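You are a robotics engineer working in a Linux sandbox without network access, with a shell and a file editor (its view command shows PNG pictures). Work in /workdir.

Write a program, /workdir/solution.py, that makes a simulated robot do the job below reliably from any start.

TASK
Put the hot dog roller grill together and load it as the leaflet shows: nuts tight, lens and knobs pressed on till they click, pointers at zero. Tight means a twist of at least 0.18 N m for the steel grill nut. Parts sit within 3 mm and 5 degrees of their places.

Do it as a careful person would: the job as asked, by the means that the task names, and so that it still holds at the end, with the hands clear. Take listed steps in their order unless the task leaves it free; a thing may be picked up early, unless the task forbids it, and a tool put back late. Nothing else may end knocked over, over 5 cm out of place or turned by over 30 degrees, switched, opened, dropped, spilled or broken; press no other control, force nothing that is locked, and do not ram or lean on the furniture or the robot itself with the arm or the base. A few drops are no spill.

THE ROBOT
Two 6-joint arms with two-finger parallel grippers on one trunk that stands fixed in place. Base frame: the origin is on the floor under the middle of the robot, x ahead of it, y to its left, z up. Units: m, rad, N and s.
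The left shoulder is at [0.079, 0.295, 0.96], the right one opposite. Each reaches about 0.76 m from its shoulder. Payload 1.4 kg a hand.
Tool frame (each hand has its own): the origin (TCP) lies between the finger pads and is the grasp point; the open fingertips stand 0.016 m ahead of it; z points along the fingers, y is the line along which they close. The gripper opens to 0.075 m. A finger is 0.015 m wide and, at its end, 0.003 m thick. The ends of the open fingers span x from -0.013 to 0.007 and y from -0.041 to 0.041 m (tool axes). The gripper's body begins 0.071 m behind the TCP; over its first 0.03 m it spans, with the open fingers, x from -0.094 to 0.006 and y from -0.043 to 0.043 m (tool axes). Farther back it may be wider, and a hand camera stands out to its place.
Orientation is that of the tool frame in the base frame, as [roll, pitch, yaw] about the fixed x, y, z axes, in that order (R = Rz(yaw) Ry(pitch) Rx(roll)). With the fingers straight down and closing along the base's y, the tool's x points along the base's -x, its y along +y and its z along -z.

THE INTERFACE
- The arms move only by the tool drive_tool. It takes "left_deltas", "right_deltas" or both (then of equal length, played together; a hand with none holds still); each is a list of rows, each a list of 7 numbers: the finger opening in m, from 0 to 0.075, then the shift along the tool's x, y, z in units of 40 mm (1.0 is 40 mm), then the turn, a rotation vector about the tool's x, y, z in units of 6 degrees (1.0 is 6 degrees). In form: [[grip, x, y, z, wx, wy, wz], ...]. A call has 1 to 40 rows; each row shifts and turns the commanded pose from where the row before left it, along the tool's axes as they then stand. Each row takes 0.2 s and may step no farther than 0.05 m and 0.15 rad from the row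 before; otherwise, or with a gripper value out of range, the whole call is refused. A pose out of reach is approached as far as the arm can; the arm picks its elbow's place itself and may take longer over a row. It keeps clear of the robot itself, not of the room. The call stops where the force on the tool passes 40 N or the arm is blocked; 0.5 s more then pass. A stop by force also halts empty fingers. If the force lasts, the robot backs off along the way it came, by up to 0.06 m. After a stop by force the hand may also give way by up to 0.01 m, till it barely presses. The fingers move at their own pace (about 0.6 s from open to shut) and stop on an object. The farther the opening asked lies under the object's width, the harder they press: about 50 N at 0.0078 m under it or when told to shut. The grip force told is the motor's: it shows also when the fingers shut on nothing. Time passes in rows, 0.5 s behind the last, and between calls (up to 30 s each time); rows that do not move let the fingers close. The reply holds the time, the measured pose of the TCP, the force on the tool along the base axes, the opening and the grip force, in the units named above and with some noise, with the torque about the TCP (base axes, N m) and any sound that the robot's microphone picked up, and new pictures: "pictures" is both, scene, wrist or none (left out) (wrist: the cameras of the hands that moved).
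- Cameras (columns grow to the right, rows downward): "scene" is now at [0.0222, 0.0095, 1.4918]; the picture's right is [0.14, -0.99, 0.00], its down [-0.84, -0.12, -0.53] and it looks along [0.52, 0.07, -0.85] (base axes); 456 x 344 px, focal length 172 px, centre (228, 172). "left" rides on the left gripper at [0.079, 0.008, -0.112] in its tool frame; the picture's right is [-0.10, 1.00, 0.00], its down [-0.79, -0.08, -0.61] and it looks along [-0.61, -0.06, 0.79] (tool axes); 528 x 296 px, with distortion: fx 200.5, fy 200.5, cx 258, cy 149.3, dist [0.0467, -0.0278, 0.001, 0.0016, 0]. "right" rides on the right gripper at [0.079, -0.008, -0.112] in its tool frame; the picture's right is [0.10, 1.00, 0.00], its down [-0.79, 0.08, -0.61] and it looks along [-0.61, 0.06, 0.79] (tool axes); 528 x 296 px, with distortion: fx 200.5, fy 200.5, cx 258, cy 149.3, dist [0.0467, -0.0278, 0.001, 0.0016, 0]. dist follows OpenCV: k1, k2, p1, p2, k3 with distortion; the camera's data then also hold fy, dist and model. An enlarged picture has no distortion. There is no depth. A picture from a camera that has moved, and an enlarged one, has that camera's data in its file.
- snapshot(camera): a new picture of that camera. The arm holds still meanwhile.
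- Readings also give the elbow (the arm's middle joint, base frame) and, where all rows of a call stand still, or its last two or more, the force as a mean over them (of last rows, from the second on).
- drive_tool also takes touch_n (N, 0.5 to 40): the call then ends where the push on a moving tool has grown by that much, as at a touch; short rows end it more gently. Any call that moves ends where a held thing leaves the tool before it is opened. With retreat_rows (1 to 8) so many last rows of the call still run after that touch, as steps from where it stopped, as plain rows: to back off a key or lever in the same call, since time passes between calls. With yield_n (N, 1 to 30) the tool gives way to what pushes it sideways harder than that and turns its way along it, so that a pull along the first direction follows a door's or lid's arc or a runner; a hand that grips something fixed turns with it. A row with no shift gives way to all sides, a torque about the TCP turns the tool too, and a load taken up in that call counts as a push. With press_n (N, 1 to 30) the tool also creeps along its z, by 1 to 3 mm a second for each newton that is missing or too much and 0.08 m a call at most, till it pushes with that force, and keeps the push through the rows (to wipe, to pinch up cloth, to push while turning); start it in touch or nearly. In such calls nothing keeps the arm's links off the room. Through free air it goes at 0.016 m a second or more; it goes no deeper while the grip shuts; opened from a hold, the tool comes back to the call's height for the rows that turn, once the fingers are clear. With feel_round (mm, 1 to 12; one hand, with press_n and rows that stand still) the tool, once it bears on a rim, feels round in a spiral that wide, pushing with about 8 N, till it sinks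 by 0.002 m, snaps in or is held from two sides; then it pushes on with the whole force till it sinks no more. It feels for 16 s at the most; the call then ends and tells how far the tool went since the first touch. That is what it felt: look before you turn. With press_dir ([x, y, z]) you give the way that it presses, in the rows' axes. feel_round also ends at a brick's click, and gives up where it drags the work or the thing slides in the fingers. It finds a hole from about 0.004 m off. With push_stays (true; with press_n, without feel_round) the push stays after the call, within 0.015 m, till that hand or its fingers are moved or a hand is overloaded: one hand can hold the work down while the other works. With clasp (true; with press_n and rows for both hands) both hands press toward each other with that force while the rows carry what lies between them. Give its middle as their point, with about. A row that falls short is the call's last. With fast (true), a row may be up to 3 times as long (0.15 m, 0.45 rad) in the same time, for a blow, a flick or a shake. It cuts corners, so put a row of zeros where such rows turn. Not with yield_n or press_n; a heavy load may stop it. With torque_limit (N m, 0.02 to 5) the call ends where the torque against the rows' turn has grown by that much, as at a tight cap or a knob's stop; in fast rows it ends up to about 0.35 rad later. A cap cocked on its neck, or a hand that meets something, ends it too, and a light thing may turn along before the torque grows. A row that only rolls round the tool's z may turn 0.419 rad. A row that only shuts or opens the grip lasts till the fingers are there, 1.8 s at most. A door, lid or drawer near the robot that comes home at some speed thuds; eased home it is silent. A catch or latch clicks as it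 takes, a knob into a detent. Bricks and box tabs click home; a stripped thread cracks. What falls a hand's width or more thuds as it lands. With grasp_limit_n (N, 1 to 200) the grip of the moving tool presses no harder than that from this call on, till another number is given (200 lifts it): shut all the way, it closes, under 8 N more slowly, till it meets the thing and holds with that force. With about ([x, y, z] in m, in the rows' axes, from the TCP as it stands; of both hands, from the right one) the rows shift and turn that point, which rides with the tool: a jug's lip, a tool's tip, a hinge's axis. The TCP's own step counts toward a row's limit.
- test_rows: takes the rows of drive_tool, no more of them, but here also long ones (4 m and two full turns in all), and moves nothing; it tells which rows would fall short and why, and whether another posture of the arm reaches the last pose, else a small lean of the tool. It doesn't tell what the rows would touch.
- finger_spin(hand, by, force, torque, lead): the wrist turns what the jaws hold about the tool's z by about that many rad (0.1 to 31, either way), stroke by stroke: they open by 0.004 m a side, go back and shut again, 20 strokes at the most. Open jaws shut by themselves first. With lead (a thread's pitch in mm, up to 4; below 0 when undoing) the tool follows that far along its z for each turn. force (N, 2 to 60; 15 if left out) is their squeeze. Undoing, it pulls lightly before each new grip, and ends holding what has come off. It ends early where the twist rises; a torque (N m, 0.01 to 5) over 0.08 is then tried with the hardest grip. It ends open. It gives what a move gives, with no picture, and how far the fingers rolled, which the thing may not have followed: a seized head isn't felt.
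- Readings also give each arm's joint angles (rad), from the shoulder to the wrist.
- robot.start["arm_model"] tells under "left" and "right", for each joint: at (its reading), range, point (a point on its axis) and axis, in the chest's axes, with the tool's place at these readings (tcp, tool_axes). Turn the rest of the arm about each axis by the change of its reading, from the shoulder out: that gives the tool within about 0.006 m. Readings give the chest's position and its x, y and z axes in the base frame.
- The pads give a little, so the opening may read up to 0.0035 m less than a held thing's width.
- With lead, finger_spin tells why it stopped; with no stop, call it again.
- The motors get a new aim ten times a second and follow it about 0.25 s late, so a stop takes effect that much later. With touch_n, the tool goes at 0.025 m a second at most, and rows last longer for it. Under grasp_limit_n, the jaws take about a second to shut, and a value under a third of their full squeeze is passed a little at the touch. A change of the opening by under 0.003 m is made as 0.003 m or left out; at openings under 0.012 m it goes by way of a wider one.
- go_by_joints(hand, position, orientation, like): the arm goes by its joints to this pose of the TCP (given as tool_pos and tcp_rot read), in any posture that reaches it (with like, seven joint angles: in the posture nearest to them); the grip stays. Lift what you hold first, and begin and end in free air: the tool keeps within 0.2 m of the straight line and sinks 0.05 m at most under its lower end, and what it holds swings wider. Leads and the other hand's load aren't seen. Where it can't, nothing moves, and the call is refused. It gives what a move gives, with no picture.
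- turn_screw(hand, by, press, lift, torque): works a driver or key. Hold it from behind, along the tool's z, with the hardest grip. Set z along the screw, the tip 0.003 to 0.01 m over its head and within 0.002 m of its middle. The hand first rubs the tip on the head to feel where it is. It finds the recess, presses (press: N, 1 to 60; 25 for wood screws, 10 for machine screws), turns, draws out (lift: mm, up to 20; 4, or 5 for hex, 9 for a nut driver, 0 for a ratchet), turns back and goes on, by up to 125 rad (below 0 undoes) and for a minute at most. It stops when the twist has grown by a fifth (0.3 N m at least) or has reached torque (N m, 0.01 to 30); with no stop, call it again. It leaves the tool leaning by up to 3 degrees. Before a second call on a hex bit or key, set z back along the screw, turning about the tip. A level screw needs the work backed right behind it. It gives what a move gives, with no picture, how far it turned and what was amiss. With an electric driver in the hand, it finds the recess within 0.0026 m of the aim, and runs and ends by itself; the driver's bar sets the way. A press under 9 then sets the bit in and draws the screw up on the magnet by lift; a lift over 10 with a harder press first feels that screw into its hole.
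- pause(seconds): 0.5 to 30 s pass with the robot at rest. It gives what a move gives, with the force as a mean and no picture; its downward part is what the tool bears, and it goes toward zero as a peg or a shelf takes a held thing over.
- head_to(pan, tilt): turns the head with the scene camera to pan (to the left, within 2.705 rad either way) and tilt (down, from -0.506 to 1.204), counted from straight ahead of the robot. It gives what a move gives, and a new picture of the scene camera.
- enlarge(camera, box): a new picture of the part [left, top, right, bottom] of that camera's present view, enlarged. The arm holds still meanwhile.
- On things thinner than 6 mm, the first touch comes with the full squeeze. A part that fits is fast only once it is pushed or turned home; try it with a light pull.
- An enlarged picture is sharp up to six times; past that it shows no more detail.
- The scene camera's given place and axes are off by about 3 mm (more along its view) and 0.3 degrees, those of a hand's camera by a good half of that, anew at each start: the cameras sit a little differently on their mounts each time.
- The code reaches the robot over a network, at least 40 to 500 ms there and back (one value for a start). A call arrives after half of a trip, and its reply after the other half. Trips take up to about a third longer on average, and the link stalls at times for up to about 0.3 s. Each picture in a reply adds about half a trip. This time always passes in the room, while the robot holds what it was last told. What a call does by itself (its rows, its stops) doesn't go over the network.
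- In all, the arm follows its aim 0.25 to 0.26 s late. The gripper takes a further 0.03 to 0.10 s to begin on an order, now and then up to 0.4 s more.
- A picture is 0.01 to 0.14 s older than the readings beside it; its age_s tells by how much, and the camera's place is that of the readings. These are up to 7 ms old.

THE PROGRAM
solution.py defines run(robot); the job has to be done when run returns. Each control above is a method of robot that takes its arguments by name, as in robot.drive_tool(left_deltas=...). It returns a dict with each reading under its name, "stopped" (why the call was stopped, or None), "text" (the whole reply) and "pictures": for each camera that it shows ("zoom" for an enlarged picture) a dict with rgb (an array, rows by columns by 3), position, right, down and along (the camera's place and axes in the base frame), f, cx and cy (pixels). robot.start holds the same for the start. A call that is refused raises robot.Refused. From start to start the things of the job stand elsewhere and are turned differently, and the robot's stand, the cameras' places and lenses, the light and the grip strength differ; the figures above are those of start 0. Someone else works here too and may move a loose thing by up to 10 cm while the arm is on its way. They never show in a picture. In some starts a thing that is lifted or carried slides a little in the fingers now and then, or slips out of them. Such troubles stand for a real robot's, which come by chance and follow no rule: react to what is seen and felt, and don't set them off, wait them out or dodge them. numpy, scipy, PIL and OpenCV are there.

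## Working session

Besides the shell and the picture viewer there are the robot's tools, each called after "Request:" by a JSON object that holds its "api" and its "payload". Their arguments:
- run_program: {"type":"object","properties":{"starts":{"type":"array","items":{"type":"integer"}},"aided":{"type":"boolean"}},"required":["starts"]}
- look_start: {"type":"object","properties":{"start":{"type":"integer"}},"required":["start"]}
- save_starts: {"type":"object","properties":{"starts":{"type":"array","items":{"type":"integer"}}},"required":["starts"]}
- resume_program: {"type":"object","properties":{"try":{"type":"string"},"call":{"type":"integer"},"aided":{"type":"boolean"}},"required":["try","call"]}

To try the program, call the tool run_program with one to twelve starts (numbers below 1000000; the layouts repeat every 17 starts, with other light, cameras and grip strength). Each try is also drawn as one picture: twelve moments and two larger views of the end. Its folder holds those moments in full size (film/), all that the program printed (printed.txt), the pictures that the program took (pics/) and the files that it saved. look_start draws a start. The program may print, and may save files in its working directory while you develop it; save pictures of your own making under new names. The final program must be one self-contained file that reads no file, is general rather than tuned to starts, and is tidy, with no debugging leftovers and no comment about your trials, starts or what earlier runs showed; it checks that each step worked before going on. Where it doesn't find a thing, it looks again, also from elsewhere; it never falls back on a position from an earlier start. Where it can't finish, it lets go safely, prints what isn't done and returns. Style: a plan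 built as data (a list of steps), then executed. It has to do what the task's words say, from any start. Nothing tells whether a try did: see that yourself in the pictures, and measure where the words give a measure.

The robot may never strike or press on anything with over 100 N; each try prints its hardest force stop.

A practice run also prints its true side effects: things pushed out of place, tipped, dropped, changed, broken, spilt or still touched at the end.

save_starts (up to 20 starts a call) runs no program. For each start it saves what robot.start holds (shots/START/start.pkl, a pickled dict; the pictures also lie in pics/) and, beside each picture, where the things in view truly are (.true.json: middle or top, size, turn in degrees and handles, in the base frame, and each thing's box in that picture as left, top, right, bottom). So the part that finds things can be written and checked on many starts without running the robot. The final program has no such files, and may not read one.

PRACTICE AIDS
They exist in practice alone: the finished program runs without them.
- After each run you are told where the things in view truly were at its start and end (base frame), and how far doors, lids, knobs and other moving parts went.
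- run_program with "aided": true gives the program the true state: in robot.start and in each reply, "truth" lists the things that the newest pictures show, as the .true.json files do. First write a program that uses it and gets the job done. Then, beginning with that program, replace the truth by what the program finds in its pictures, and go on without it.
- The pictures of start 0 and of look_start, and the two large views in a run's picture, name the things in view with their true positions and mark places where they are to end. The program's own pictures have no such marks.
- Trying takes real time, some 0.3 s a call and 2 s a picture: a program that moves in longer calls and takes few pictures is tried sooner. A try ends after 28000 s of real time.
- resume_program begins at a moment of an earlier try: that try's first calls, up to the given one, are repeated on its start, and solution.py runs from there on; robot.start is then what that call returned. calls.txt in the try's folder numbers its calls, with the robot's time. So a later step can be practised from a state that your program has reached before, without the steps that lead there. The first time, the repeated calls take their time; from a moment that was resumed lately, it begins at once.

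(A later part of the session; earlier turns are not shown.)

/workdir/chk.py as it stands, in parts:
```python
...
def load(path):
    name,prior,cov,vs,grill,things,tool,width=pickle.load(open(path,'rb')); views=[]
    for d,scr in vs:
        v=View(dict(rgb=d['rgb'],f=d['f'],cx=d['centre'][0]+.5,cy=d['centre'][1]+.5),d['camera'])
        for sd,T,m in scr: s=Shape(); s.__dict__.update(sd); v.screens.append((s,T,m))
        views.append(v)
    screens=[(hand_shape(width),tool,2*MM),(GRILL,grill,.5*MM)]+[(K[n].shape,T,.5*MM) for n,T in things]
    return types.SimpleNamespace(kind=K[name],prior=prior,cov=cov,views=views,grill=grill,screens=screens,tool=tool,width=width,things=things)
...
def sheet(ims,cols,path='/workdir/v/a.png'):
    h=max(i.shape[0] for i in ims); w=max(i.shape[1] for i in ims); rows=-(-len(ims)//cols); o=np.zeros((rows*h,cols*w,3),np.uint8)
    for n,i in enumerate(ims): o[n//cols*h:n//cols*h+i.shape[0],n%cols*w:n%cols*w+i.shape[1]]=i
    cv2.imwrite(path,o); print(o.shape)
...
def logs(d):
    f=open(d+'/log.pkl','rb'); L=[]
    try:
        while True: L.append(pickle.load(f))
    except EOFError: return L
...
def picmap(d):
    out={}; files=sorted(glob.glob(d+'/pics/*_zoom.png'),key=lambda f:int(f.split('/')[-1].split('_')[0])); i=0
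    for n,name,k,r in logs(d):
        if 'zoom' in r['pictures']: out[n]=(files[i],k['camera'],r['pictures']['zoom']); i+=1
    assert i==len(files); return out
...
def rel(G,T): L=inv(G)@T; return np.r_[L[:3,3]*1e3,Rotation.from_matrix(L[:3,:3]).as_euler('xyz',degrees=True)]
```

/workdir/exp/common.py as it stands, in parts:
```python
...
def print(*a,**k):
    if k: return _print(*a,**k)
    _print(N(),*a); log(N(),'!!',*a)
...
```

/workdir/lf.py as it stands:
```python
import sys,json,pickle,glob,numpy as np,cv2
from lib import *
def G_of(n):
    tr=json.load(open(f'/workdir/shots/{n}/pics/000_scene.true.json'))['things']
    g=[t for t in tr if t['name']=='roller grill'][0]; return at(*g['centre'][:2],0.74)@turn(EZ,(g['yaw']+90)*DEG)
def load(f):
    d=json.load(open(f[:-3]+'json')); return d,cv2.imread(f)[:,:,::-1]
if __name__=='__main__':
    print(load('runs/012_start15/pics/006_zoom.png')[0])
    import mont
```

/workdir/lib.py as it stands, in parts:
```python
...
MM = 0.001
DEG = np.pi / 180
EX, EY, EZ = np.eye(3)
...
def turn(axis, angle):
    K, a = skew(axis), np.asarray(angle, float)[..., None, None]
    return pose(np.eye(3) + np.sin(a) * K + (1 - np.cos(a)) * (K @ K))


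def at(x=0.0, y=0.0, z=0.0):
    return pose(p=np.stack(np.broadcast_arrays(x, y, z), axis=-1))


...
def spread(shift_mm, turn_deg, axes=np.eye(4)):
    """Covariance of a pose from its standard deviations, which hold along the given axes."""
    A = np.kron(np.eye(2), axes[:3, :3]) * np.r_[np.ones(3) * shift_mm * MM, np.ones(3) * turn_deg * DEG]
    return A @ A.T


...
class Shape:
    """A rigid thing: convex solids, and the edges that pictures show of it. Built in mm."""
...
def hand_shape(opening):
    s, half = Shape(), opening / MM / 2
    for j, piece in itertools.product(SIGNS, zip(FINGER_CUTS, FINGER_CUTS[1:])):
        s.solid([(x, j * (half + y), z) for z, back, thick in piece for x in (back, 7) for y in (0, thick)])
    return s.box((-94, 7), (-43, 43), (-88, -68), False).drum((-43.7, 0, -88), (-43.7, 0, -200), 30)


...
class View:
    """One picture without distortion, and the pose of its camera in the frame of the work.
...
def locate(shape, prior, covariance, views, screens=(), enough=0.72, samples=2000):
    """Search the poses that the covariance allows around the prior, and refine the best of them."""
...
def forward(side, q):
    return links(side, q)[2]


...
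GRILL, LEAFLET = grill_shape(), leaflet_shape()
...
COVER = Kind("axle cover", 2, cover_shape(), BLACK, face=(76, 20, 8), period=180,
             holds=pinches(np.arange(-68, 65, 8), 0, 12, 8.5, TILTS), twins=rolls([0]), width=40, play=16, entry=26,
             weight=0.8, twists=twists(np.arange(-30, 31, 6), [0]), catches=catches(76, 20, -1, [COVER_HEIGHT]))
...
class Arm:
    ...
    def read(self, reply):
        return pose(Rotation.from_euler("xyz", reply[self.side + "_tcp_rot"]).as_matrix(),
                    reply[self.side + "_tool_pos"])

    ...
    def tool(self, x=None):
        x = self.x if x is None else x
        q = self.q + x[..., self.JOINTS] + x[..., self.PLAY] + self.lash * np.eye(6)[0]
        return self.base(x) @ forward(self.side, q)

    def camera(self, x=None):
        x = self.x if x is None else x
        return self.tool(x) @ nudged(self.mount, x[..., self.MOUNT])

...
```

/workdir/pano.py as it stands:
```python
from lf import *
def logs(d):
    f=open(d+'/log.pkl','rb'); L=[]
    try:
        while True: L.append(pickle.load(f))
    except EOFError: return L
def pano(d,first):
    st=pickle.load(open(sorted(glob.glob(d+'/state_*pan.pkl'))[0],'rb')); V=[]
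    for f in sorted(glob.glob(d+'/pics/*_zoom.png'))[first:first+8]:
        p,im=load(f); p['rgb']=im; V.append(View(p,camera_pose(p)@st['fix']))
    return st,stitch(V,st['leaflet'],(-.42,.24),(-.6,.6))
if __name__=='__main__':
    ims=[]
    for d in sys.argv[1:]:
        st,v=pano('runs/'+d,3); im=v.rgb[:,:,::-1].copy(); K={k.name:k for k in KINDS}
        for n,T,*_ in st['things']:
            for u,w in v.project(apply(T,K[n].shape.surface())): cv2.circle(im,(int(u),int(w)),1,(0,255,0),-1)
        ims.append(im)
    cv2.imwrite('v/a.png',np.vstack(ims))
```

```bash
cd /workdir && grep -A100 -m1 -B1 POSE runs/023_start37/trace.txt | cut -c1-120
```

```text
#24  swing l q [-7 72 39 21 81 -9] miss [1.4 -0.9 -0.4 -0.1 -0.2 -0.5] t 70
POSE [-7 72 39 21 81 -9]
0 share 0.89 [15.2 4.6 12.6 0.5 -1.6 -0.2] reading [-2.6 0.5 -4.9 -0.2 0.6 0.1] 0.025
0 share 0.90 [9.4 4.0 2.3 0.4 -0.3 -0.2] reading [-0.1 0.8 -0.4 -0.1 -0.1 0.1] 0.046
   pause 72.70 [71.6 38.6 20.9] [-2.3 0.1 0.0]
   pause 74.10 [71.6 38.6 20.9] [-3.2 -0.3 0.0]
1 share 0.79 [8.7 4.3 1.8 0.3 -0.5 -0.2] reading [0.0 0.6 -0.0 -0.1 -0.1 0.1] 0.036
1 share 0.79 [8.7 4.3 1.7 0.3 -0.5 -0.2] reading [0.1 0.6 0.1 -0.1 -0.1 0.1] 0.054
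   pause 77.60 [71.6 38.5 20.9] [-2.9 -0.7 -0.4]
   pause 79.00 [71.6 38.5 20.9] [-2.8 -0.1 0.2]
2 share 0.91 [9.3 3.9 1.8 0.3 -0.3 -0.3] reading [0.0 0.6 0.1 -0.1 -0.1 0.2] 0.044
2 share 0.90 [9.3 3.9 1.7 0.3 -0.3 -0.3] reading [0.1 0.6 0.2 -0.1 -0.1 0.2] 0.033
   pause 82.20 [71.6 38.4 20.9] [-2.5 0.4 -0.5]
   pause 83.50 [71.6 38.4 20.9] [-1.8 -0.6 -0.1]
3 share 0.79 [8.8 4.1 1.9 0.3 -0.6 -0.3] reading [0.3 0.8 0.1 -0.0 -0.0 0.2] 0.036
3 share 0.79 [8.8 4.1 1.8 0.4 -0.6 -0.3] reading [0.3 0.7 0.2 -0.0 -0.0 0.2] 0.024
   pause 86.70 [71.6 38.4 20.9] [-2.3 0.2 -0.4]
   pause 88.00 [71.6 38.3 20.9] [-2.4 -0.1 -0.5]
4 share 0.79 [8.9 4.6 1.8 0.4 -0.6 -0.2] reading [0.2 0.6 -0.0 -0.1 -0.0 0.1] 0.048
4 share 0.80 [8.8 4.6 1.8 0.4 -0.6 -0.2] reading [0.2 0.6 0.1 -0.1 -0.1 0.1] 0.043
   pause 91.40 [71.7 38.3 20.9] [-2.5 -0.8 -0.7]
   pause 92.80 [71.7 38.3 20.9] [-2.0 -0.4 0.0]
#45  swing l q [-57 -17 114 80 90 -1] miss [-1.6 -2.3 -0.2 0.0 0.3 0.5] t 99
#46  swing l q [-7 72 35 24 81 -9] miss [-1.0 -1.2 -7.0 -0.0 1.0 -0.3] t 104
POSE [-7 72 35 24 81 -9]
0 share 0.88 [31.5 7.2 36.5 0.9 -4.8 -0.2] reading [0.2 0.4 2.7 -0.1 0.0 0.1] 0.036
0 share 0.94 [13.4 5.4 -0.5 0.4 -0.7 -0.2] reading [-0.0 0.2 3.2 -0.1 0.0 0.1] 0.027
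   pause 107.40 [71.9 33.1 24.8] [-3.7 0.8 0.9]
   pause 108.70 [71.9 33.1 24.8] [-3.6 -1.2 -0.2]
1 share 0.93 [13.1 5.1 1.7 0.5 -0.5 -0.2] reading [-0.1 0.5 0.2 -0.1 0.0 0.1] 0.034
1 share 0.93 [13.1 5.2 1.8 0.5 -0.5 -0.2] reading [-0.1 0.5 0.2 -0.1 0.0 0.1] 0.029
   pause 112.00 [71.9 33.0 24.8] [-3.6 -0.9 -0.9]
   pause 113.30 [72.0 33.0 24.8] [-3.1 -0.6 1.0]
2 share 0.94 [13.1 5.2 1.8 0.5 -0.5 -0.2] reading [0.0 0.5 0.1 -0.1 -0.0 0.1] 0.039
2 share 0.93 [13.1 5.3 1.8 0.5 -0.5 -0.2] reading [0.0 0.5 0.1 -0.1 -0.0 0.1] 0.034
   pause 116.60 [72.0 32.9 24.9] [-3.5 -0.6 0.3]
   pause 118.00 [72.0 32.9 24.9] [-3.5 -1.7 -1.0]
3 share 0.94 [13.2 5.4 1.9 0.5 -0.5 -0.2] reading [-0.1 0.5 0.1 -0.1 -0.0 0.1] 0.048
3 share 0.94 [13.2 5.4 1.9 0.5 -0.5 -0.2] reading [-0.1 0.5 0.1 -0.1 -0.0 0.1] 0.053
   pause 121.20 [72.0 32.8 24.9] [-2.4 0.2 0.5]
   pause 122.60 [72.1 32.8 24.9] [-2.9 -0.5 0.2]
4 share 0.94 [13.2 5.4 1.8 0.5 -0.5 -0.2] reading [-0.1 0.6 0.2 -0.1 -0.0 0.1] 0.046
4 share 0.93 [13.2 5.4 1.9 0.5 -0.5 -0.2] reading [0.0 0.6 0.2 -0.1 -0.0 0.1] 0.035
   pause 125.80 [72.1 32.7 24.9] [-3.1 -0.2 0.5]
   pause 127.20 [72.1 32.7 24.9] [-2.9 0.2 -0.4]
#67  swing l q [-57 -17 114 80 90 -1] miss [-1.2 -1.2 -0.0 0.1 0.3 0.6] t 133
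#68  swing l q [-7 70 43 20 81 -9] miss [4.6 -0.8 6.1 0.2 -1.0 -0.1] t 139
POSE [-7 70 43 20 81 -9]
0 share 0.91 [5.9 4.7 -0.2 0.3 -0.0 -0.2] reading [2.0 0.5 2.6 -0.0 -0.4 0.2] 0.03
0 share 0.79 [1.2 4.4 -7.2 0.2 0.6 -0.2] reading [5.2 0.6 8.2 0.1 -1.2 0.2] 0.029
   pause 142.10 [70.4 40.7 20.2] [-1.7 0.1 0.0]
   pause 143.50 [70.4 40.7 20.2] [-1.5 0.4 -0.1]
1 share 0.80 [7.6 4.5 1.8 0.4 -0.5 -0.3] reading [0.3 0.4 -0.2 -0.1 -0.1 0.2] 0.025
1 share 0.79 [7.6 4.5 1.8 0.4 -0.5 -0.2] reading [0.3 0.4 -0.1 -0.1 -0.1 0.2] 0.037
   pause 146.70 [70.4 40.7 20.2] [-1.8 0.2 -0.1]
   pause 148.10 [70.4 40.7 20.2] [-1.0 0.3 0.4]
2 share 0.90 [8.0 4.5 1.9 0.4 -0.2 -0.2] reading [0.3 0.5 -0.2 -0.1 -0.1 0.2] 0.037
2 share 0.79 [7.6 4.7 1.8 0.3 -0.5 -0.2] reading [0.3 0.5 -0.2 -0.1 -0.1 0.2] 0.056
   pause 151.30 [70.5 40.7 20.2] [-0.6 -0.2 0.2]
   pause 152.60 [70.5 40.6 20.2] [-1.4 -0.5 0.5]
3 share 0.79 [7.8 4.7 1.8 0.3 -0.6 -0.2] reading [0.2 0.5 -0.2 -0.1 -0.0 0.2] 0.036
3 share 0.90 [8.2 4.6 1.9 0.3 -0.3 -0.2] reading [0.3 0.4 -0.1 -0.1 -0.0 0.2] 0.037
   pause 155.90 [70.5 40.6 20.2] [-1.3 -0.1 0.0]
   pause 157.30 [70.5 40.6 20.2] [-1.0 -0.9 1.6]
4 share 0.91 [8.3 4.7 1.9 0.3 -0.3 -0.2] reading [0.2 0.5 -0.2 -0.1 -0.0 0.2] 0.037
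4 share 0.90 [8.3 4.7 1.9 0.3 -0.3 -0.2] reading [0.2 0.5 -0.1 -0.1 -0.0 0.2] 0.032
   pause 160.60 [70.5 40.6 20.2] [-0.9 0.5 0.4]
   pause 162.10 [70.5 40.6 20.2] [-1.7 0.1 0.7]
#89  swing l q [-57 -17 115 80 90 -0] miss [-2.1 -0.7 0.5 -0.0 0.2 0.6] t 168
#90  swing r q [-57 -17 115 80 90 0] miss [0.2 0.2 0.6 0.1 -0.1 0.1] t 170
```

```bash
cd /workdir && cat chk.py | head -60; ls runs/023_start37/pics | sed -n 1,6p; ls runs/023_start37/pics | wc -l
```

```text
"""helpers to look at saved check views"""
import sys,types,pickle,glob,numpy as np,cv2
S=types.ModuleType('sol'); sys.modules['sol']=S; exec(compile(open('/workdir/lib.py').read(),'lib.py','exec'),S.__dict__)
globals().update({k:v for k,v in S.__dict__.items() if not k.startswith('__')})
np.set_printoptions(precision=2,suppress=True,linewidth=200); U=np.array([1e3]*3+[57.3]*3); K={k.name:k for k in KINDS}
def load(path):
    name,prior,cov,vs,grill,things,tool,width=pickle.load(open(path,'rb')); views=[]
    for d,scr in vs:
        v=View(dict(rgb=d['rgb'],f=d['f'],cx=d['centre'][0]+.5,cy=d['centre'][1]+.5),d['camera'])
        for sd,T,m in scr: s=Shape(); s.__dict__.update(sd); v.screens.append((s,T,m))
        views.append(v)
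    screens=[(hand_shape(width),tool,2*MM),(GRILL,grill,.5*MM)]+[(K[n].shape,T,.5*MM) for n,T in things]
    return types.SimpleNamespace(kind=K[name],prior=prior,cov=cov,views=views,grill=grill,screens=screens,tool=tool,width=width,things=things)
def draw(v,items,box=None,s=2.,gamma=.6,spacing=6):
    im=(255*(v.rgb[:,:,::-1]/255.)**gamma).astype(np.uint8); im=cv2.resize(im,None,fx=s,fy=s,interpolation=cv2.INTER_CUBIC)
    for (shape,T,scr),col in zip(items,[(0,255,0),(255,255,0),(255,0,255)]):
        P=v.visible(shape,T,scr,spacing)[0]
        for u,w in (v.project(apply(T,P))+0.5)*s-0.5: cv2.circle(im,(int(round(u*4)),int(round(w*4))),3,col,-1,cv2.LINE_AA,2)
    if box is not None: im=im[int(max(box[1],0)*s):int(box[3]*s),int(max(box[0],0)*s):int(box[2]*s)]
    return im
def around(v,p,r): c=v.project(np.array(p)); return [c[0]-r,c[1]-r,c[0]+r,c[1]+r]
def sheet(ims,cols,path='/workdir/v/a.png'):
    h=max(i.shape[0] for i in ims); w=max(i.shape[1] for i in ims); rows=-(-len(ims)//cols); o=np.zeros((rows*h,cols*w,3),np.uint8)
    for n,i in enumerate(ims): o[n//cols*h:n//cols*h+i.shape[0],n%cols*w:n%cols*w+i.shape[1]]=i
    cv2.imwrite(path,o); print(o.shape)
import json,functools
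@functools.lru_cache(None)
def logs(d):
    f=open(d+'/log.pkl','rb'); L=[]
    try:
        while True: L.append(pickle.load(f))
    except EOFError: return L
@functools.lru_cache(None)
def picmap(d):
    out={}; files=sorted(glob.glob(d+'/pics/*_zoom.png'),key=lambda f:int(f.split('/')[-1].split('_')[0])); i=0
    for n,name,k,r in logs(d):
        if 'zoom' in r['pictures']: out[n]=(files[i],k['camera'],r['pictures']['zoom']); i+=1
    assert i==len(files); return out
def state(d,n):
    fs=sorted(glob.glob(d+'/state_*.pkl'),key=lambda f:int(f.split('state_')[1].split('_')[0])); f=next((f for f in fs if int(f.split('state_')[1].split('_')[0])>=n),fs[-1]); return pickle.load(open(f,'rb'))
def pic(d,n):
    """view of call n with a rough camera, the arm (or None), the state"""
    f,cam,p=picmap(d)[n]; p=dict(p,rgb=cv2.imread(f)[:,:,::-1]); st=state(d,n)
    if cam=='scene': return View(p,camera_pose(p)@st['fix']),None,st
    a=Arm(types.SimpleNamespace(start=pickle.load(open(d+'/first.pkl','rb'))),cam); s=st['arms'][list(SIDES).index(cam)]
    a.note(next(r for m,_,_,r in logs(d)[n::-1] if cam+'_tool_pos' in r)); a.x=s['x'].copy(); a.x[a.PLAY]=0
    return View(p,a.camera()),a,st
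def anchor(v,st,screens,cov=spread(4,.8)):
    f=locate(GRILL,st['grill'],cov,[v],screens,enough=.9); v.camera=st['grill']@inv(f.T)@v.camera; return f.share
def rel(G,T): L=inv(G)@T; return np.r_[L[:3,3]*1e3,Rotation.from_matrix(L[:3,:3]).as_euler('xyz',degrees=True)]
000_left.json
000_left.png
000_right.json
000_right.png
000_scene.json
000_scene.png
100
```

```bash
cd /workdir && cat > t1.py <<'EOF'
from chk import *
for d,ns in (('runs/023_start37',(37,59,81)),('runs/022_start37',(41,64,87))):
    print(sorted(n for n in picmap(d) if n>24)[:40])
    for n in ns:
        n=max(m for m in picmap(d) if m<=n); f,cam,p=picmap(d)[n]; v=View(dict(p,rgb=cv2.imread(f)[:,:,::-1]))
        r=next(r for m,_,_,r in logs(d)[n::-1] if 'left_tool_pos' in r)
        best=None
        for dz in (0,.015,.03):
            T=at(.773,.347,.74+dz)@turn(EZ,167*DEG)
            fit=locate(COVER.shape,T,spread((15,15,15),(3,3,3)),[v],samples=8000,enough=.8)
            if not best or fit.share>best.share: best=fit
        print(n,f'{best.share:.2f}',rel(np.eye(4),best.T),'cam',v.camera[:3,3]*1e3,'tool',np.array(r['left_tool_pos'])*1e3,np.degrees(r['left_joint angles']), (forward('left',np.delete(r['left_joint angles'],2))[:3,3]-r['left_tool_pos'])*1e3)
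EOF
python3 t1.py
```

```text
[25, 26, 29, 30, 33, 34, 37, 38, 41, 42, 47, 48, 51, 52, 55, 56, 59, 60, 63, 64, 69, 70, 73, 74, 77, 78, 81, 82, 85, 86]
37 0.90 [789.55 351.82 764.15  -1.     5.24 167.58] cam [595.6 384.3 838.8] tool [730.6 363.8 825.8] [-6.99 71.62  0.   38.39 20.91 81.42 -8.82] [0.66 0.16 0.52]
59 0.94 [795.12 352.45 764.44  -1.11   5.38 167.61] cam [601.1 385.1 860.2] tool [736.7 364.4 850.1] [-7.1  72.02  0.   32.89 24.92 81.07 -8.82] [ 0.02  0.6  -0.13]
81 0.90 [788.35 352.13 763.97  -1.     5.21 167.65] cam [592.5 384.3 839. ] tool [727.5 363.3 825.7] [-7.1  70.47  0.   40.62 20.23 80.9  -8.88] [ 0.11  0.11 -0.1 ]
[25, 26, 27, 32, 33, 34, 39, 40, 41, 48, 49, 50, 55, 56, 57, 62, 63, 64, 71, 72, 73, 78, 79, 80, 85, 86, 87]
41 0.89 [785.99 351.79 763.97  -1.11   5.12 167.61] cam [588.9 396.8 834. ] tool [721.  361.2 821.4] [ -8.02  68.81   0.    44.92  18.22  75.4  -13.81] [-0.01 -0.21 -0.05]
64 0.91 [784.59 352.18 765.44  -1.18   5.09 167.62] cam [563.6 401.6 847.8] tool [695.4 365.8 834.9] [ -8.88  59.59   0.    59.7   12.89  74.83 -14.38] [0.36 0.06 0.45]
87 0.90 [788.98 352.27 764.46  -1.26   5.09 167.61] cam [588.1 397.4 861.1] tool [720.1 361.2 848.1] [ -8.08  67.21   0.    41.88  22.98  75.29 -13.81] [0.39 0.05 0.1 ]
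```

```bash
cd /workdir && python3 - <<'EOF'
s=open('chk.py').read()
s=s.replace("screens=[(hand_shape(width),tool,2*MM),(GRILL,grill,.5*MM)]+","first=[(hand_shape(width),tool,2*MM)] if width is not None else [] if len(vs)==1 else [(mkshape(tool[0][0]),*tool[0][1:])]\n    screens=first+[(GRILL,grill,.5*MM)]+")
s=s.replace("def load(path):","def mkshape(sd): s=Shape(); s.__dict__.update(sd); return s\ndef load(path):")
open('chk.py','w').write(s)
EOF
cat > t1.py <<'EOF'
from chk import *
for d in sorted(glob.glob('runs/021_start*')):
    for f in sorted(glob.glob(d+'/chk_*.pkl')):
        c=load(f)
        if c.kind.unguided:
            a=locate(c.kind.shape,c.prior,c.cov,c.views,c.screens); b=locate(c.kind.shape,c.prior,c.cov,c.views,c.screens,enough=1)
            print(f[5:],c.kind.name,f'{a.share:.2f}',rel(c.grill,a.T)[:3],f'{b.share:.2f}',rel(c.grill,b.T)[:3])
EOF
python3 t1.py; grep -E "STEP|!!|>>|<<|STOPPED|HEARD" runs/021_start36/trace.txt | sed -n 1,110p | cut -c1-200
```

```text
021_start34/chk_0093.pkl drip pan 0.74 [25.83  1.71 45.2 ] 0.91 [23.33 -2.99 44.78]
021_start34/chk_0676.pkl wiener 0.74 [73.69 -0.74 91.19] 0.74 [73.69 -0.75 91.19]
021_start34/chk_0696.pkl wiener 0.93 [40.69 -1.91 90.55] 0.95 [40.69 -1.95 90.56]
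021_start34/chk_0714.pkl wiener 0.92 [40.29 -0.28 90.46] 0.92 [40.28 -0.28 90.46]
021_start34/chk_0734.pkl wiener 0.87 [10.88 -1.27 90.6 ] 0.87 [10.88 -1.27 90.6 ]
021_start34/chk_0753.pkl wiener 0.90 [-19.57  -1.47  90.53] 0.90 [-19.57  -1.47  90.53]
021_start36/chk_0152.pkl drip pan 0.78 [26.16 -0.78 45.18] 0.88 [26.28  3.38 45.05]
021_start37/chk_0076.pkl drip pan 0.87 [25.49 -2.66 44.98] 0.87 [25.49 -2.66 44.98]
021_start38/chk_0074.pkl drip pan 0.91 [25.07  0.9  44.25] 0.93 [23.81  0.94 44.15]
021_start38/chk_0651.pkl wiener 0.69 [73.58 -0.72 91.14] 0.69 [73.58 -0.72 91.14]
021_start38/chk_0671.pkl wiener 0.90 [40.06 -1.76 90.44] 0.90 [40.06 -1.76 90.44]
021_start38/chk_0695.pkl wiener 0.92 [10.94 -1.66 90.63] 0.93 [10.94 -1.66 90.63]
021_start38/chk_0718.pkl wiener 0.91 [-19.61   0.35  90.52] 0.91 [-19.61   0.37  90.52]
#16 !! [1, 4, 2, 2, 2, 2, 1, 1]
#16 == STEP drip pan t 19 cpu 33
#24 >> pull drip pan left cost 17.2 tilt 40 push 0 [137.9 -322.7 0.3] yaw 36.7 way [-72 31 1] to [102.1 -291.8 0.6] yaw 14.5
#26 >> pull drip pan left cost 20.4 tilt 50 push 0 [139.2 -323.5 0.3] yaw 36.6 way [-58 -7 0] to [97.2 -307.3 0.5] yaw 27.2
#37 >> find_again drip pan [97.2 -307.3 0.5] yaw 27.2
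#40 << sight drip pan [97.4 -304.8 0.3] yaw 30.0
#40 << pull [97.2 -307.3 0.5] yaw 27.2
#40 >> pull drip pan left cost 8.0 tilt 30 push 0 [97.4 -304.8 0.3] yaw 30.0 way [-50 29 -0] to [75.2 -281.3 0.2] yaw 13.5
#52 >> find_again drip pan [75.2 -281.3 0.2] yaw 13.5
#54 << sight drip pan [79.6 -282.8 0.2] yaw 17.5
#54 << pull [75.2 -281.3 0.2] yaw 13.5
#54 >> pick drip pan left cost 9.7 hold [34 -64 24] tilt 25 lean 16 [79.6 -282.8 0.2] yaw 17.5
#54 >> take_hold drip pan left
#59 !! drip pan: the fingers missed the drip pan
#59 >> recover {'keep_hold': True}
#63 >> find_again drip pan [83.2 -286.0 0.3] yaw 17.6
#65 << sight drip pan [77.1 -296.8 0.2] yaw 11.4
#65 >> pull drip pan left cost 4.2 tilt 25 push 0 [77.1 -296.8 0.2] yaw 11.4 way [-28 32 -0] to [67.9 -277.1 0.2] yaw -0.5
#77 >> find_again drip pan [67.9 -277.1 0.2] yaw -0.5
#79 << sight drip pan [69.1 -277.0 0.2] yaw 2.3
#79 << pull [67.9 -277.1 0.2] yaw -0.5
#79 >> pick drip pan left cost 8.0 hold [48 -64 24] tilt 20 lean 16 [69.1 -277.0 0.2] yaw 2.3
#79 >> take_hold drip pan left
#89 STOPPED stopped in row 6 (left hand): the held thing left the tool; the commanded pose is now the measured one
#89 !! drip pan: stopped in row 6 (left hand): the held thing left the tool; the commanded pose is now the measured one
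#89 >> recover {'keep_hold': False}
#94 >> find_again drip pan [74.2 -280.0 55.9] yaw -178.0
#97 << sight drip pan [64.0 -274.0 0.2] yaw 4.5
#97 >> pick drip pan left cost 8.2 hold [33 -64 24] tilt 20 lean 16 [64.0 -274.0 0.2] yaw 4.5
#97 >> take_hold drip pan left
#127 << lower False [29.1 -0.8 48.2] yaw 89.9
#147 << lower True [25.5 0.4 43.3] yaw 90.0
#150 >> centre drip pan
#152 << check drip pan share 0.78 n 125 off [0.3 -0.8 0.2 0.6 -0.4 -0.1] sd [0.45 0.38 0.62 0.34 0.35 0.32] [26.2 -0.8 45.2] yaw 89.9
#152 == STEP roller 1 t 308 cpu 94
#152 >> pick roller left cost 2.4 hold [-24 0 9] tilt 0 lean 0 [-59.4 196.3 20.0] yaw 0.4
#152 >> take_hold roller left
#175 << lower True [85.8 -0.5 77.4] yaw -90.2
#180 << check roller share 0.62 n 188 off [-0.7 -0.3 0.5 0.0 0.0 -0.2] sd [0.21 0.18 0.35 0.53 0.53 0.13] [85.8 0.3 76.5] yaw -90.2
#180 == STEP roller 2 t 341 cpu 96
#180 >> pick roller left cost 3.0 hold [-24 0 9] tilt 0 lean 0 [-59.4 248.3 19.9] yaw 0.6
#180 >> take_hold roller left
#198 << lower True [56.0 -0.7 76.4] yaw -90.3
#203 << check roller share 0.57 n 207 off [-0.1 -0.1 0.7 0.2 0.2 -0.1] sd [0.17 0.17 0.32 0.53 0.53 0.14] [56.4 -0.0 76.7] yaw -90.1
#203 == STEP roller 3 t 373 cpu 99
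#213 << sight roller none
#215 << sight roller [-186.1 -163.3 19.9] yaw -2.2
#215 >> pick roller left cost 3.0 hold [-26 0 10] tilt 10 lean 0 [-186.1 -163.3 19.9] yaw -2.2
#215 >> take_hold roller left
#217 !! roller 3: the roller isn't where it was
#217 >> recover {'keep_hold': True}
#223 >> find_again roller [-178.6 -155.3 19.9] yaw -2.3
#224 << sight roller none
#235 << sight roller [-60.4 344.3 19.9] yaw 0.6
#235 >> pick roller left cost 3.1 hold [-24 0 9] tilt 0 lean 0 [-60.4 344.3 19.9] yaw 0.6
#235 >> take_hold roller left
#237 !! roller 3: the roller isn't where it was
#237 >> recover {'keep_hold': False}
#241 >> find_again roller [-60.4 344.3 19.9] yaw 0.6
#243 << sight roller [-60.0 348.2 19.9] yaw 0.3
#243 >> pick roller left cost 3.1 hold [-24 0 9] tilt 0 lean 0 [-60.0 348.2 19.9] yaw 0.3
#243 >> take_hold roller left
#270 << lower False [29.8 -1.6 84.2] yaw -90.5
#282 << lower False [28.4 -1.5 87.6] yaw -90.6
#297 << lower False [29.9 -0.6 84.7] yaw -90.8
#298 !! roller 3: the roller doesn't go into its place
#298 >> recover {'keep_hold': True}
#320 << lower False [27.0 -1.2 91.0] yaw -89.9
#333 << lower False [25.0 -0.7 91.7] yaw -90.2
#347 << lower False [27.5 0.1 91.7] yaw -90.0
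#348 !! roller 3: the roller doesn't go into its place
#348 >> recover {'keep_hold': False}
#353 >> lay_aside 
#363 << lower True [-54.3 357.1 21.0] yaw 0.1
#366 >> pick roller left cost 3.1 hold [-24 0 9] tilt 0 lean 0 [-54.3 357.1 19.8] yaw 0.1
#366 >> take_hold roller left
#372 STOPPED stopped in row 5 (left hand): the held thing left the tool; the commanded pose is now the measured one
#372 !! roller 3: stopped in row 5 (left hand): the held thing left the tool; the commanded pose is now the measured one
#372 >> recover {'keep_hold': True}
#377 >> find_again roller [-53.0 357.8 52.5] yaw 0.4
#378 << sight roller [-58.5 304.1 19.9] yaw -2.0
#378 >> pick roller left cost 2.9 hold [-24 0 9] tilt 0 lean 0 [-58.5 304.1 19.9] yaw -2.0
#378 >> take_hold roller left
#401 << lower False [29.1 -3.2 84.7] yaw -90.9
#415 << lower False [26.4 -1.3 90.4] yaw -89.8
#430 << lower False [30.1 -0.1 84.7] yaw -90.7
#431 !! roller 3: the roller doesn't go into its place
#431 >> recover {'keep_hold': False}
#436 >> lay_aside 
#449 << lower True [-49.8 306.8 21.0] yaw 0.1
#452 >> pick roller left cost 2.9 hold [-24 0 9] tilt 0 lean 0 [-49.8 306.8 19.8] yaw 0.1
#452 >> take_hold roller left
#472 << lower False [26.7 -1.8 91.8] yaw -90.2
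#489 << lower False [25.3 -0.7 91.6] yaw -90.0
#503 << lower False [29.6 -1.0 83.8] yaw -90.8
#504 !! roller 3: the roller doesn't go into its place
#504 >> recover {'keep_hold': True}
#524 << lower False [28.9 -0.0 88.1] yaw -90.7
#538 << lower False [26.2 -3.1 91.7] yaw -90.0
#553 << lower False [26.3 -0.6 91.9] yaw -89.9
#554 !! roller 3: the roller doesn't go into its place
#554 >> recover {'keep_hold': False}
#559 >> lay_aside 
#568 << lower False [-46.9 306.9 25.1] yaw 0.6
#571 !! GAVE UP roller 3 it went wrong too often
#571 == STEP roller 4 t 803 cpu 162
#571 >> pick roller left cost 2.4 hold [-24 0 9] tilt 0 lean 0 [-46.9 306.9 19.7] yaw 0.6
#571 >> take_hold roller left
#594 << lower True [0.3 -5.9 76.5] yaw -89.7
#600 << check roller share 0.32 n 185 off [3.1 3.8 0.0 -0.2 -0.2 1.5] sd [0.69 0.65 0.54 0.64 0.63 0.18] [1.4 0.4 76.0] yaw -88.5
```

```bash
cd /workdir && cat pano2.py; python3 pano2.py 021_start36; sed -n 1,8p runs/021_start36/trace.txt | cut -c1-150; grep -E "^#(23[5-9]|24[0-9]|25[0-9]|26[0-9]|270) " runs/021_start36/trace.txt | cut -c1-190
```

```text
from pano import *
import time
for d in sys.argv[1:]:
    st,v=pano('runs/'+d,3); sc=Scene(st['grill'],st['leaflet']); scr=[(s,T,.002) for s,T in sc.solids()[:2]]+[(s,np.eye(4),.008) for s in (CHEST,arm_shape('left',RAISED if d.endswith('2') else PARKED),arm_shape('right',PARKED))]
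    t0=time.process_time(); im=v.rgb[:,:,::-1].copy()
    for kind in KINDS:
        for T in search(kind,v,sc.spots(),scr,kind.count):
            sc.things.append(Thing(kind,T,None))
            for u,w in v.project(apply(T,kind.shape.surface())): cv2.circle(im,(int(u),int(w)),1,(0,255,0),-1)
    print(d,[sum(t.kind is k for t in sc.things) for k in KINDS],time.process_time()-t0,[np.round((inv(sc.leaflet)@t.T)[:2,3]*1e3).tolist() for t in sc.things if t.kind is ROLLER]); cv2.imwrite('v/a.png',im)
021_start36 [1, 4, 1, 2, 2, 2, 1, 1] 29.352939172 [[-176.0, 195.0], [-176.0, 247.0]]
#1  swing l q [-57 -17 115 80 90 0] miss [0.4 0.7 1.0 0.0 -0.3 0.2] t 3
#2  swing r q [-57 -17 114 80 90 -0] miss [-0.9 1.5 0.2 0.1 0.1 -0.5] t 6
#7  swing l q [-34 -28 74 35 90 -0] miss [-0.2 -2.4 1.8 0.1 -0.8 -0.6] t 16
#16   pointing -174.1
#16   pointing 133.2
#16   pointing 0.0
#16 !! [1, 4, 2, 2, 2, 2, 1, 1]
#16 == [1, 4, 2, 2, 2, 2, 1, 1]
#235 << sight roller [-60.4 344.3 19.9] yaw 0.6
#235 >> pick roller left cost 3.1 hold [-24 0 9] tilt 0 lean 0 [-60.4 344.3 19.9] yaw 0.6
#235 >> take_hold roller left
#236  swing l q [-58 15 128 40 91 -13] miss [-4.7 -1.8 -0.3 -0.3 0.7 -0.2] t 440
#237 SEE l roller FAIL share 0.30 n 153 off [-1.2 -6.5 -0.6 -0.3 0.1 -1.6] sd [0.18 0.18 0.97 0.41 0.40 0.17] tool [0.0 0.0 0.0 0.0 0.0 0.0] 0.3s
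#237 !! roller 3: the roller isn't where it was
#237 >> recover {'keep_hold': False}
#239  jaws l 36.0 -> 36.0 f 0 moved [-0.0 -0.0 -0.0 -0.0 0.0 -0.0] F [-1.8 0.1 -0.3]
#240   mv l way [-0 0 35] miss [-0.5 -0.4 3.3 0.4 -0.2 -0.1] lead [0 0 0] F [0.7 -0.3 -0.2] M [0.00 -0.02 -0.03] w 36.0
#241 OVER share 0.66 n 657 off [-0.5 0.0 0.4 0.0 -0.1 0.0]
#241 >> find_again roller [-60.4 344.3 19.9] yaw 0.6
#242  swing l q [-34 -29 75 34 91 -0] miss [-0.7 -1.9 2.4 -0.2 -0.3 -0.5] t 450
#243 << sight roller [-60.0 348.2 19.9] yaw 0.3
#243 >> pick roller left cost 3.1 hold [-24 0 9] tilt 0 lean 0 [-60.0 348.2 19.9] yaw 0.3
#243 >> take_hold roller left
#244  swing l q [-59 16 128 40 91 -14] miss [-3.6 -1.5 0.6 -0.1 0.4 0.0] t 457
#245 SEE l roller ok share 0.36 n 131 off [-1.3 14.0 1.2 0.6 0.0 -0.0] sd [0.23 0.23 0.92 0.41 0.39 0.22] tool [-0.4 -3.5 -1.0 -0.6 -0.0 -0.0] 0.3s
#246   mv l way [-6 12 -24] miss [-1.5 0.7 0.4 0.1 0.2 0.1] lead [0 0 0] F [-0.1 -0.4 -0.1] M [-0.02 0.01 -0.02] w 36.0
#247   mv l way [-2 1 -20] miss [-2.0 -2.5 -1.6 -0.3 0.4 0.1] lead [-1 0 0] F [-0.8 -0.3 0.5] M [0.00 0.00 -0.02] w 36.0
#248   mv l way [-2 -2 -2] miss [0.6 -0.0 1.5 0.2 -0.3 -0.0] lead [-2 -1 -1] F [-1.0 -0.2 -0.6] M [0.01 0.00 0.02] w 36.0
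#249   mv l way [1 -0 1] miss [0.4 -0.2 1.4 0.1 -0.2 0.0] lead [-2 -1 0] F [0.4 -0.4 -0.3] M [-0.03 0.04 -0.02] w 36.0
#250   mv l way [0 -0 1] miss [0.6 0.2 1.3 0.2 -0.2 0.0] lead [-2 -1 1] F [0.3 0.4 0.0] M [-0.02 0.00 0.03] w 36.0
#251   mv l way [1 0 1] miss [0.5 -0.0 -0.2 -0.2 -0.0 0.0] lead [-1 -1 2] F [0.4 0.1 -0.4] M [-0.02 -0.01 0.01] w 36.0
#252  jaws l 0.0 -> 21.1 f 51 moved [-0.1 -0.1 0.1 -0.0 0.0 0.0] F [0.1 -0.7 -0.7]
#253   mv l way [0 -0 35] miss [0.2 0.8 4.2 0.5 -0.3 -0.0] lead [0 0 0] F [0.3 0.6 -1.4] M [0.02 0.06 -0.02] w 21.1
#254 SEE l roller ok share 0.61 n 112 off [0.8 1.1 0.4 -0.3 0.3 0.2] sd [0.24 0.22 1.36 1.17 1.18 0.18] tool [0.0 0.0 0.0 0.0 0.0 0.0] 0.3s
#255  swing l q [-3 40 78 62 95 -49] miss [3.2 0.4 3.7 0.5 -0.5 0.0] t 472
#256 SEE l roller ok share 0.66 n 102 off [-0.1 -0.0 0.3 0.0 0.0 -0.0] sd [0.20 0.19 1.37 1.21 1.21 0.12] tool [-0.0 -0.0 0.0 -0.0 0.0 -0.0] 0.3s
#256 SEE l grill FAIL share 0.35 n 359 off [9.9 0.4 3.1 0.2 -1.5 -0.0] sd [0.24 0.22 0.33 0.14 0.09 0.10] tool [0.0 0.0 0.0 0.0 0.0 0.0] 0.5s
#257 OVER share 0.70 n 460 off [0.1 0.1 -0.3 -0.1 -0.2 -0.0]
#258   mv l way [1 -2 -14] miss [-0.4 -0.2 -5.9 0.3 0.4 0.0] lead [0 0 0] F [-1.5 -0.4 -0.7] M [-0.06 0.04 -0.06] w 21.1
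#259   mv l way [-0 -0 -12] miss [-0.5 -0.2 2.2 0.3 -0.3 0.1] lead [-0 -0 -5] F [-0.2 0.0 -0.1] M [-0.03 0.00 -0.07] w 21.1
#260 SEE l roller ok share 0.58 n 101 off [0.2 -0.1 -0.6 -0.4 -0.5 -0.1] sd [0.23 0.18 1.52 1.20 1.19 0.12] tool [0.0 -0.0 -0.0 -0.0 0.0 -0.0] 0.3s
#260 SEE l grill FAIL share 0.29 n 366 off [6.0 4.3 1.3 0.6 -0.9 0.2] sd [0.33 0.28 0.37 0.13 0.10 0.12] tool [0.0 0.0 0.0 0.0 0.0 0.0] 0.5s
#261 OVER share 0.70 n 423 off [-0.0 0.0 -0.3 -0.1 -0.1 -0.0]
#262   mv l way [-1 -0 1] miss [-0.8 -0.2 0.7 0.3 0.2 0.3] lead [-0 -0 -5] F [-1.0 0.0 1.0] M [-0.19 -0.14 -0.05] w 21.1
#263   mv l way [-1 -0 1] miss [-0.5 0.4 0.5 0.2 0.1 -0.0] lead [-1 -0 -4] F [-0.7 -0.1 0.4] M [-0.10 -0.10 -0.09] w 21.1
#264   mv l way [-0 0 -9] miss [-1.0 0.2 -5.8 0.1 0.3 -0.0] lead [-1 -0 -4] F [-1.6 0.9 2.7] M [-0.18 -0.13 -0.07] w 21.1 push [0.0 0.0 0.0]
#265   mv l way [-1 0 -7] miss [-1.1 0.3 -6.9 0.1 0.3 -0.0] lead [-1 -0 -4] F [-2.0 -0.2 4.8] M [-0.19 -0.16 -0.08] w 21.1 push [-0.0 -0.0 -1.2]
#266   mv l way [-1 0 -7] miss [-3.1 -0.9 -4.0 -0.4 0.5 0.5] lead [-1 -0 -4] F [-1.4 0.9 3.7] M [-0.19 -0.16 -0.20] w 21.1 push [-0.0 -0.0 -2.4]
#267   mv l way [-3 -1 -7] miss [-3.7 -1.1 -2.8 -0.5 0.5 0.6] lead [-1 -0 -4] F [-0.9 0.8 4.4] M [0.00 -0.04 -0.11] w 21.1 push [-0.0 -0.0 -2.4]
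#268   mv l way [-4 -1 -7] miss [-3.7 -1.1 -6.8 -0.5 0.4 0.6] lead [-1 -0 -4] F [0.1 -0.3 6.1] M [-0.08 -0.08 -0.16] w 21.1 push [-0.0 -0.0 -2.4]
#269   mv l way [-4 -1 -7] miss [-3.6 -0.9 -6.8 -0.4 0.5 0.5] lead [-1 -0 -4] F [-1.9 0.0 6.4] M [-0.01 -0.09 -0.14] w 21.1 push [-0.0 -0.0 -3.6]
#270   mv l way [-4 -1 -7] miss [-3.5 -1.2 -7.1 -0.6 0.5 0.5] lead [-1 -0 -4] F [-1.7 -0.2 9.9] M [-0.18 -0.19 -0.18] w 21.1 push [-0.0 -0.0 -4.8]
#270 << lower False [29.8 -1.6 84.2] yaw -90.5
```

View /workdir/v/a.png

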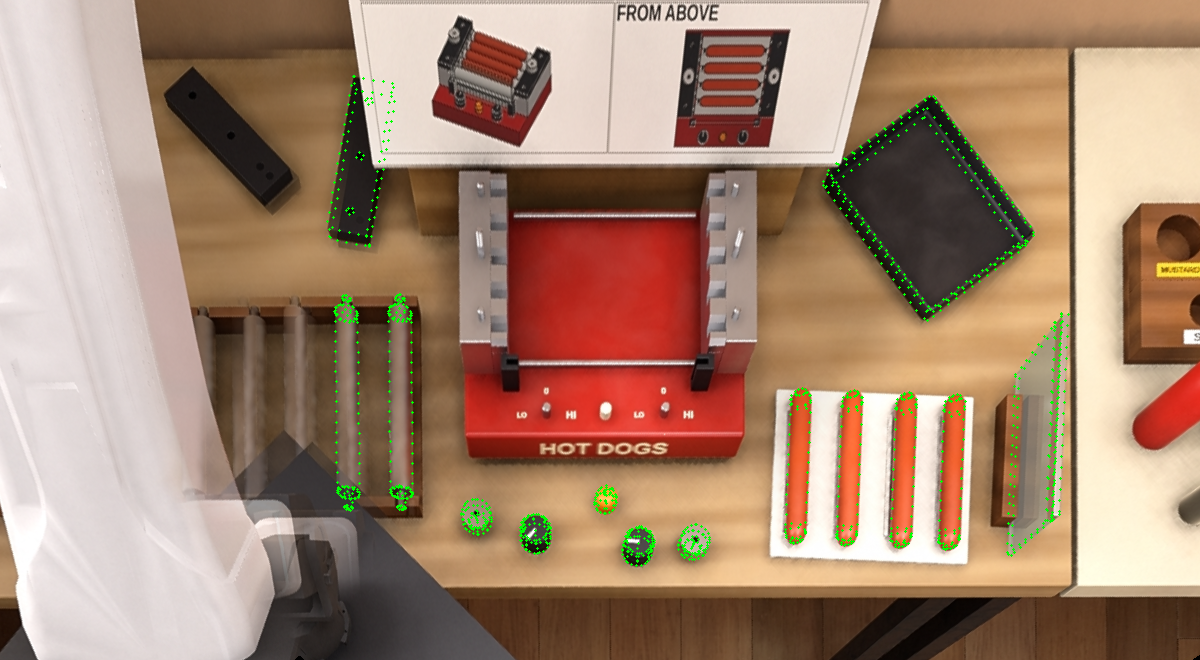

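```bash
cd /workdir && cat pano.py; cat > t1.py <<'EOF'
from chk import *
d='runs/021_start36'
for n,name,k,r in logs(d)[:18]:
    p=r['pictures'].get('zoom') or r['pictures'].get('scene')
    print(n,name,{a:b for a,b in k.items() if 'delta' not in a},p and (np.array(p['position']),np.array(p['along']),p.get('age_s'),round(p['f'])))
sheet([cv2.imread(picmap(d)[n][0]) for n in range(8,17) if n in picmap(d)],3)
EOF
python3 t1.py
```

```text
from lf import *
def logs(d):
    f=open(d+'/log.pkl','rb'); L=[]
    try:
        while True: L.append(pickle.load(f))
    except EOFError: return L
def pano(d,first):
    st=pickle.load(open(sorted(glob.glob(d+'/state_*pan.pkl'))[0],'rb')); V=[]
    for f in sorted(glob.glob(d+'/pics/*_zoom.png'))[first:first+8]:
        p,im=load(f); p['rgb']=im; V.append(View(p,camera_pose(p)@st['fix']))
    return st,stitch(V,st['leaflet'],(-.42,.24),(-.6,.6))
if __name__=='__main__':
    ims=[]
    for d in sys.argv[1:]:
        st,v=pano('runs/'+d,3); im=v.rgb[:,:,::-1].copy(); K={k.name:k for k in KINDS}
        for n,T,*_ in st['things']:
            for u,w in v.project(apply(T,K[n].shape.surface())): cv2.circle(im,(int(u),int(w)),1,(0,255,0),-1)
        ims.append(im)
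    cv2.imwrite('v/a.png',np.vstack(ims))
0 start {} (array([0.01, 0.03, 1.49]), array([ 0.41,  0.22, -0.88]), 0.017, 170)
1 drive_tool {} None
2 drive_tool {} None
3 head_to {'pan': -0.05630977660750718, 'tilt': 0.9449249113008256} (array([ 0.03, -0.  ,  1.5 ]), array([ 0.58, -0.03, -0.81]), 0.042, 170)
4 enlarge {'camera': 'scene', 'box': [98, 161, 200, 237]} (array([ 0.03, -0.  ,  1.5 ]), array([ 0.58, -0.03, -0.81]), 0.025, 762)
5 enlarge {'camera': 'scene', 'box': [99, 156, 191, 226]} (array([ 0.03, -0.  ,  1.5 ]), array([ 0.58, -0.03, -0.81]), 0.027, 837)
6 enlarge {'camera': 'scene', 'box': [8, 82, 172, 206]} (array([ 0.03, -0.  ,  1.5 ]), array([ 0.58, -0.03, -0.81]), 0.037, 473)
7 drive_tool {} None
8 enlarge {'camera': 'scene', 'box': [188, 128, 269, 190]} (array([ 0.03, -0.  ,  1.5 ]), array([ 0.58, -0.03, -0.81]), 0.015, 945)
9 enlarge {'camera': 'scene', 'box': [159, 107, 235, 165]} (array([ 0.03, -0.  ,  1.5 ]), array([ 0.58, -0.03, -0.81]), 0.032, 1010)
10 enlarge {'camera': 'scene', 'box': [135, 153, 244, 235]} (array([ 0.03, -0.  ,  1.5 ]), array([ 0.58, -0.03, -0.81]), 0.015, 713)
11 enlarge {'camera': 'scene', 'box': [115, 132, 200, 196]} (array([ 0.03, -0.  ,  1.5 ]), array([ 0.58, -0.03, -0.81]), 0.032, 914)
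12 enlarge {'camera': 'scene', 'box': [61, 186, 212, 300]} (array([ 0.03, -0.  ,  1.5 ]), array([ 0.58, -0.03, -0.81]), 0.016, 514)
13 enlarge {'camera': 'scene', 'box': [49, 158, 163, 244]} (array([ 0.03, -0.  ,  1.5 ]), array([ 0.58, -0.03, -0.81]), 0.043, 682)
14 head_to {'pan': 1.5261798831453213, 'tilt': 0.9075896235958374} (array([-0.04,  0.08,  1.5 ]), array([ 0.03,  0.62, -0.79]), 0.022, 170)
15 enlarge {'camera': 'scene', 'box': [191, 151, 289, 226]} (array([-0.04,  0.08,  1.5 ]), array([ 0.03,  0.62, -0.79]), 0.039, 782)
16 enlarge {'camera': 'scene', 'box': [231, 130, 308, 187]} (array([-0.04,  0.08,  1.5 ]), array([ 0.03,  0.62, -0.79]), 0.022, 1009)
17 drive_tool {} None
(1032, 1368, 3)
```

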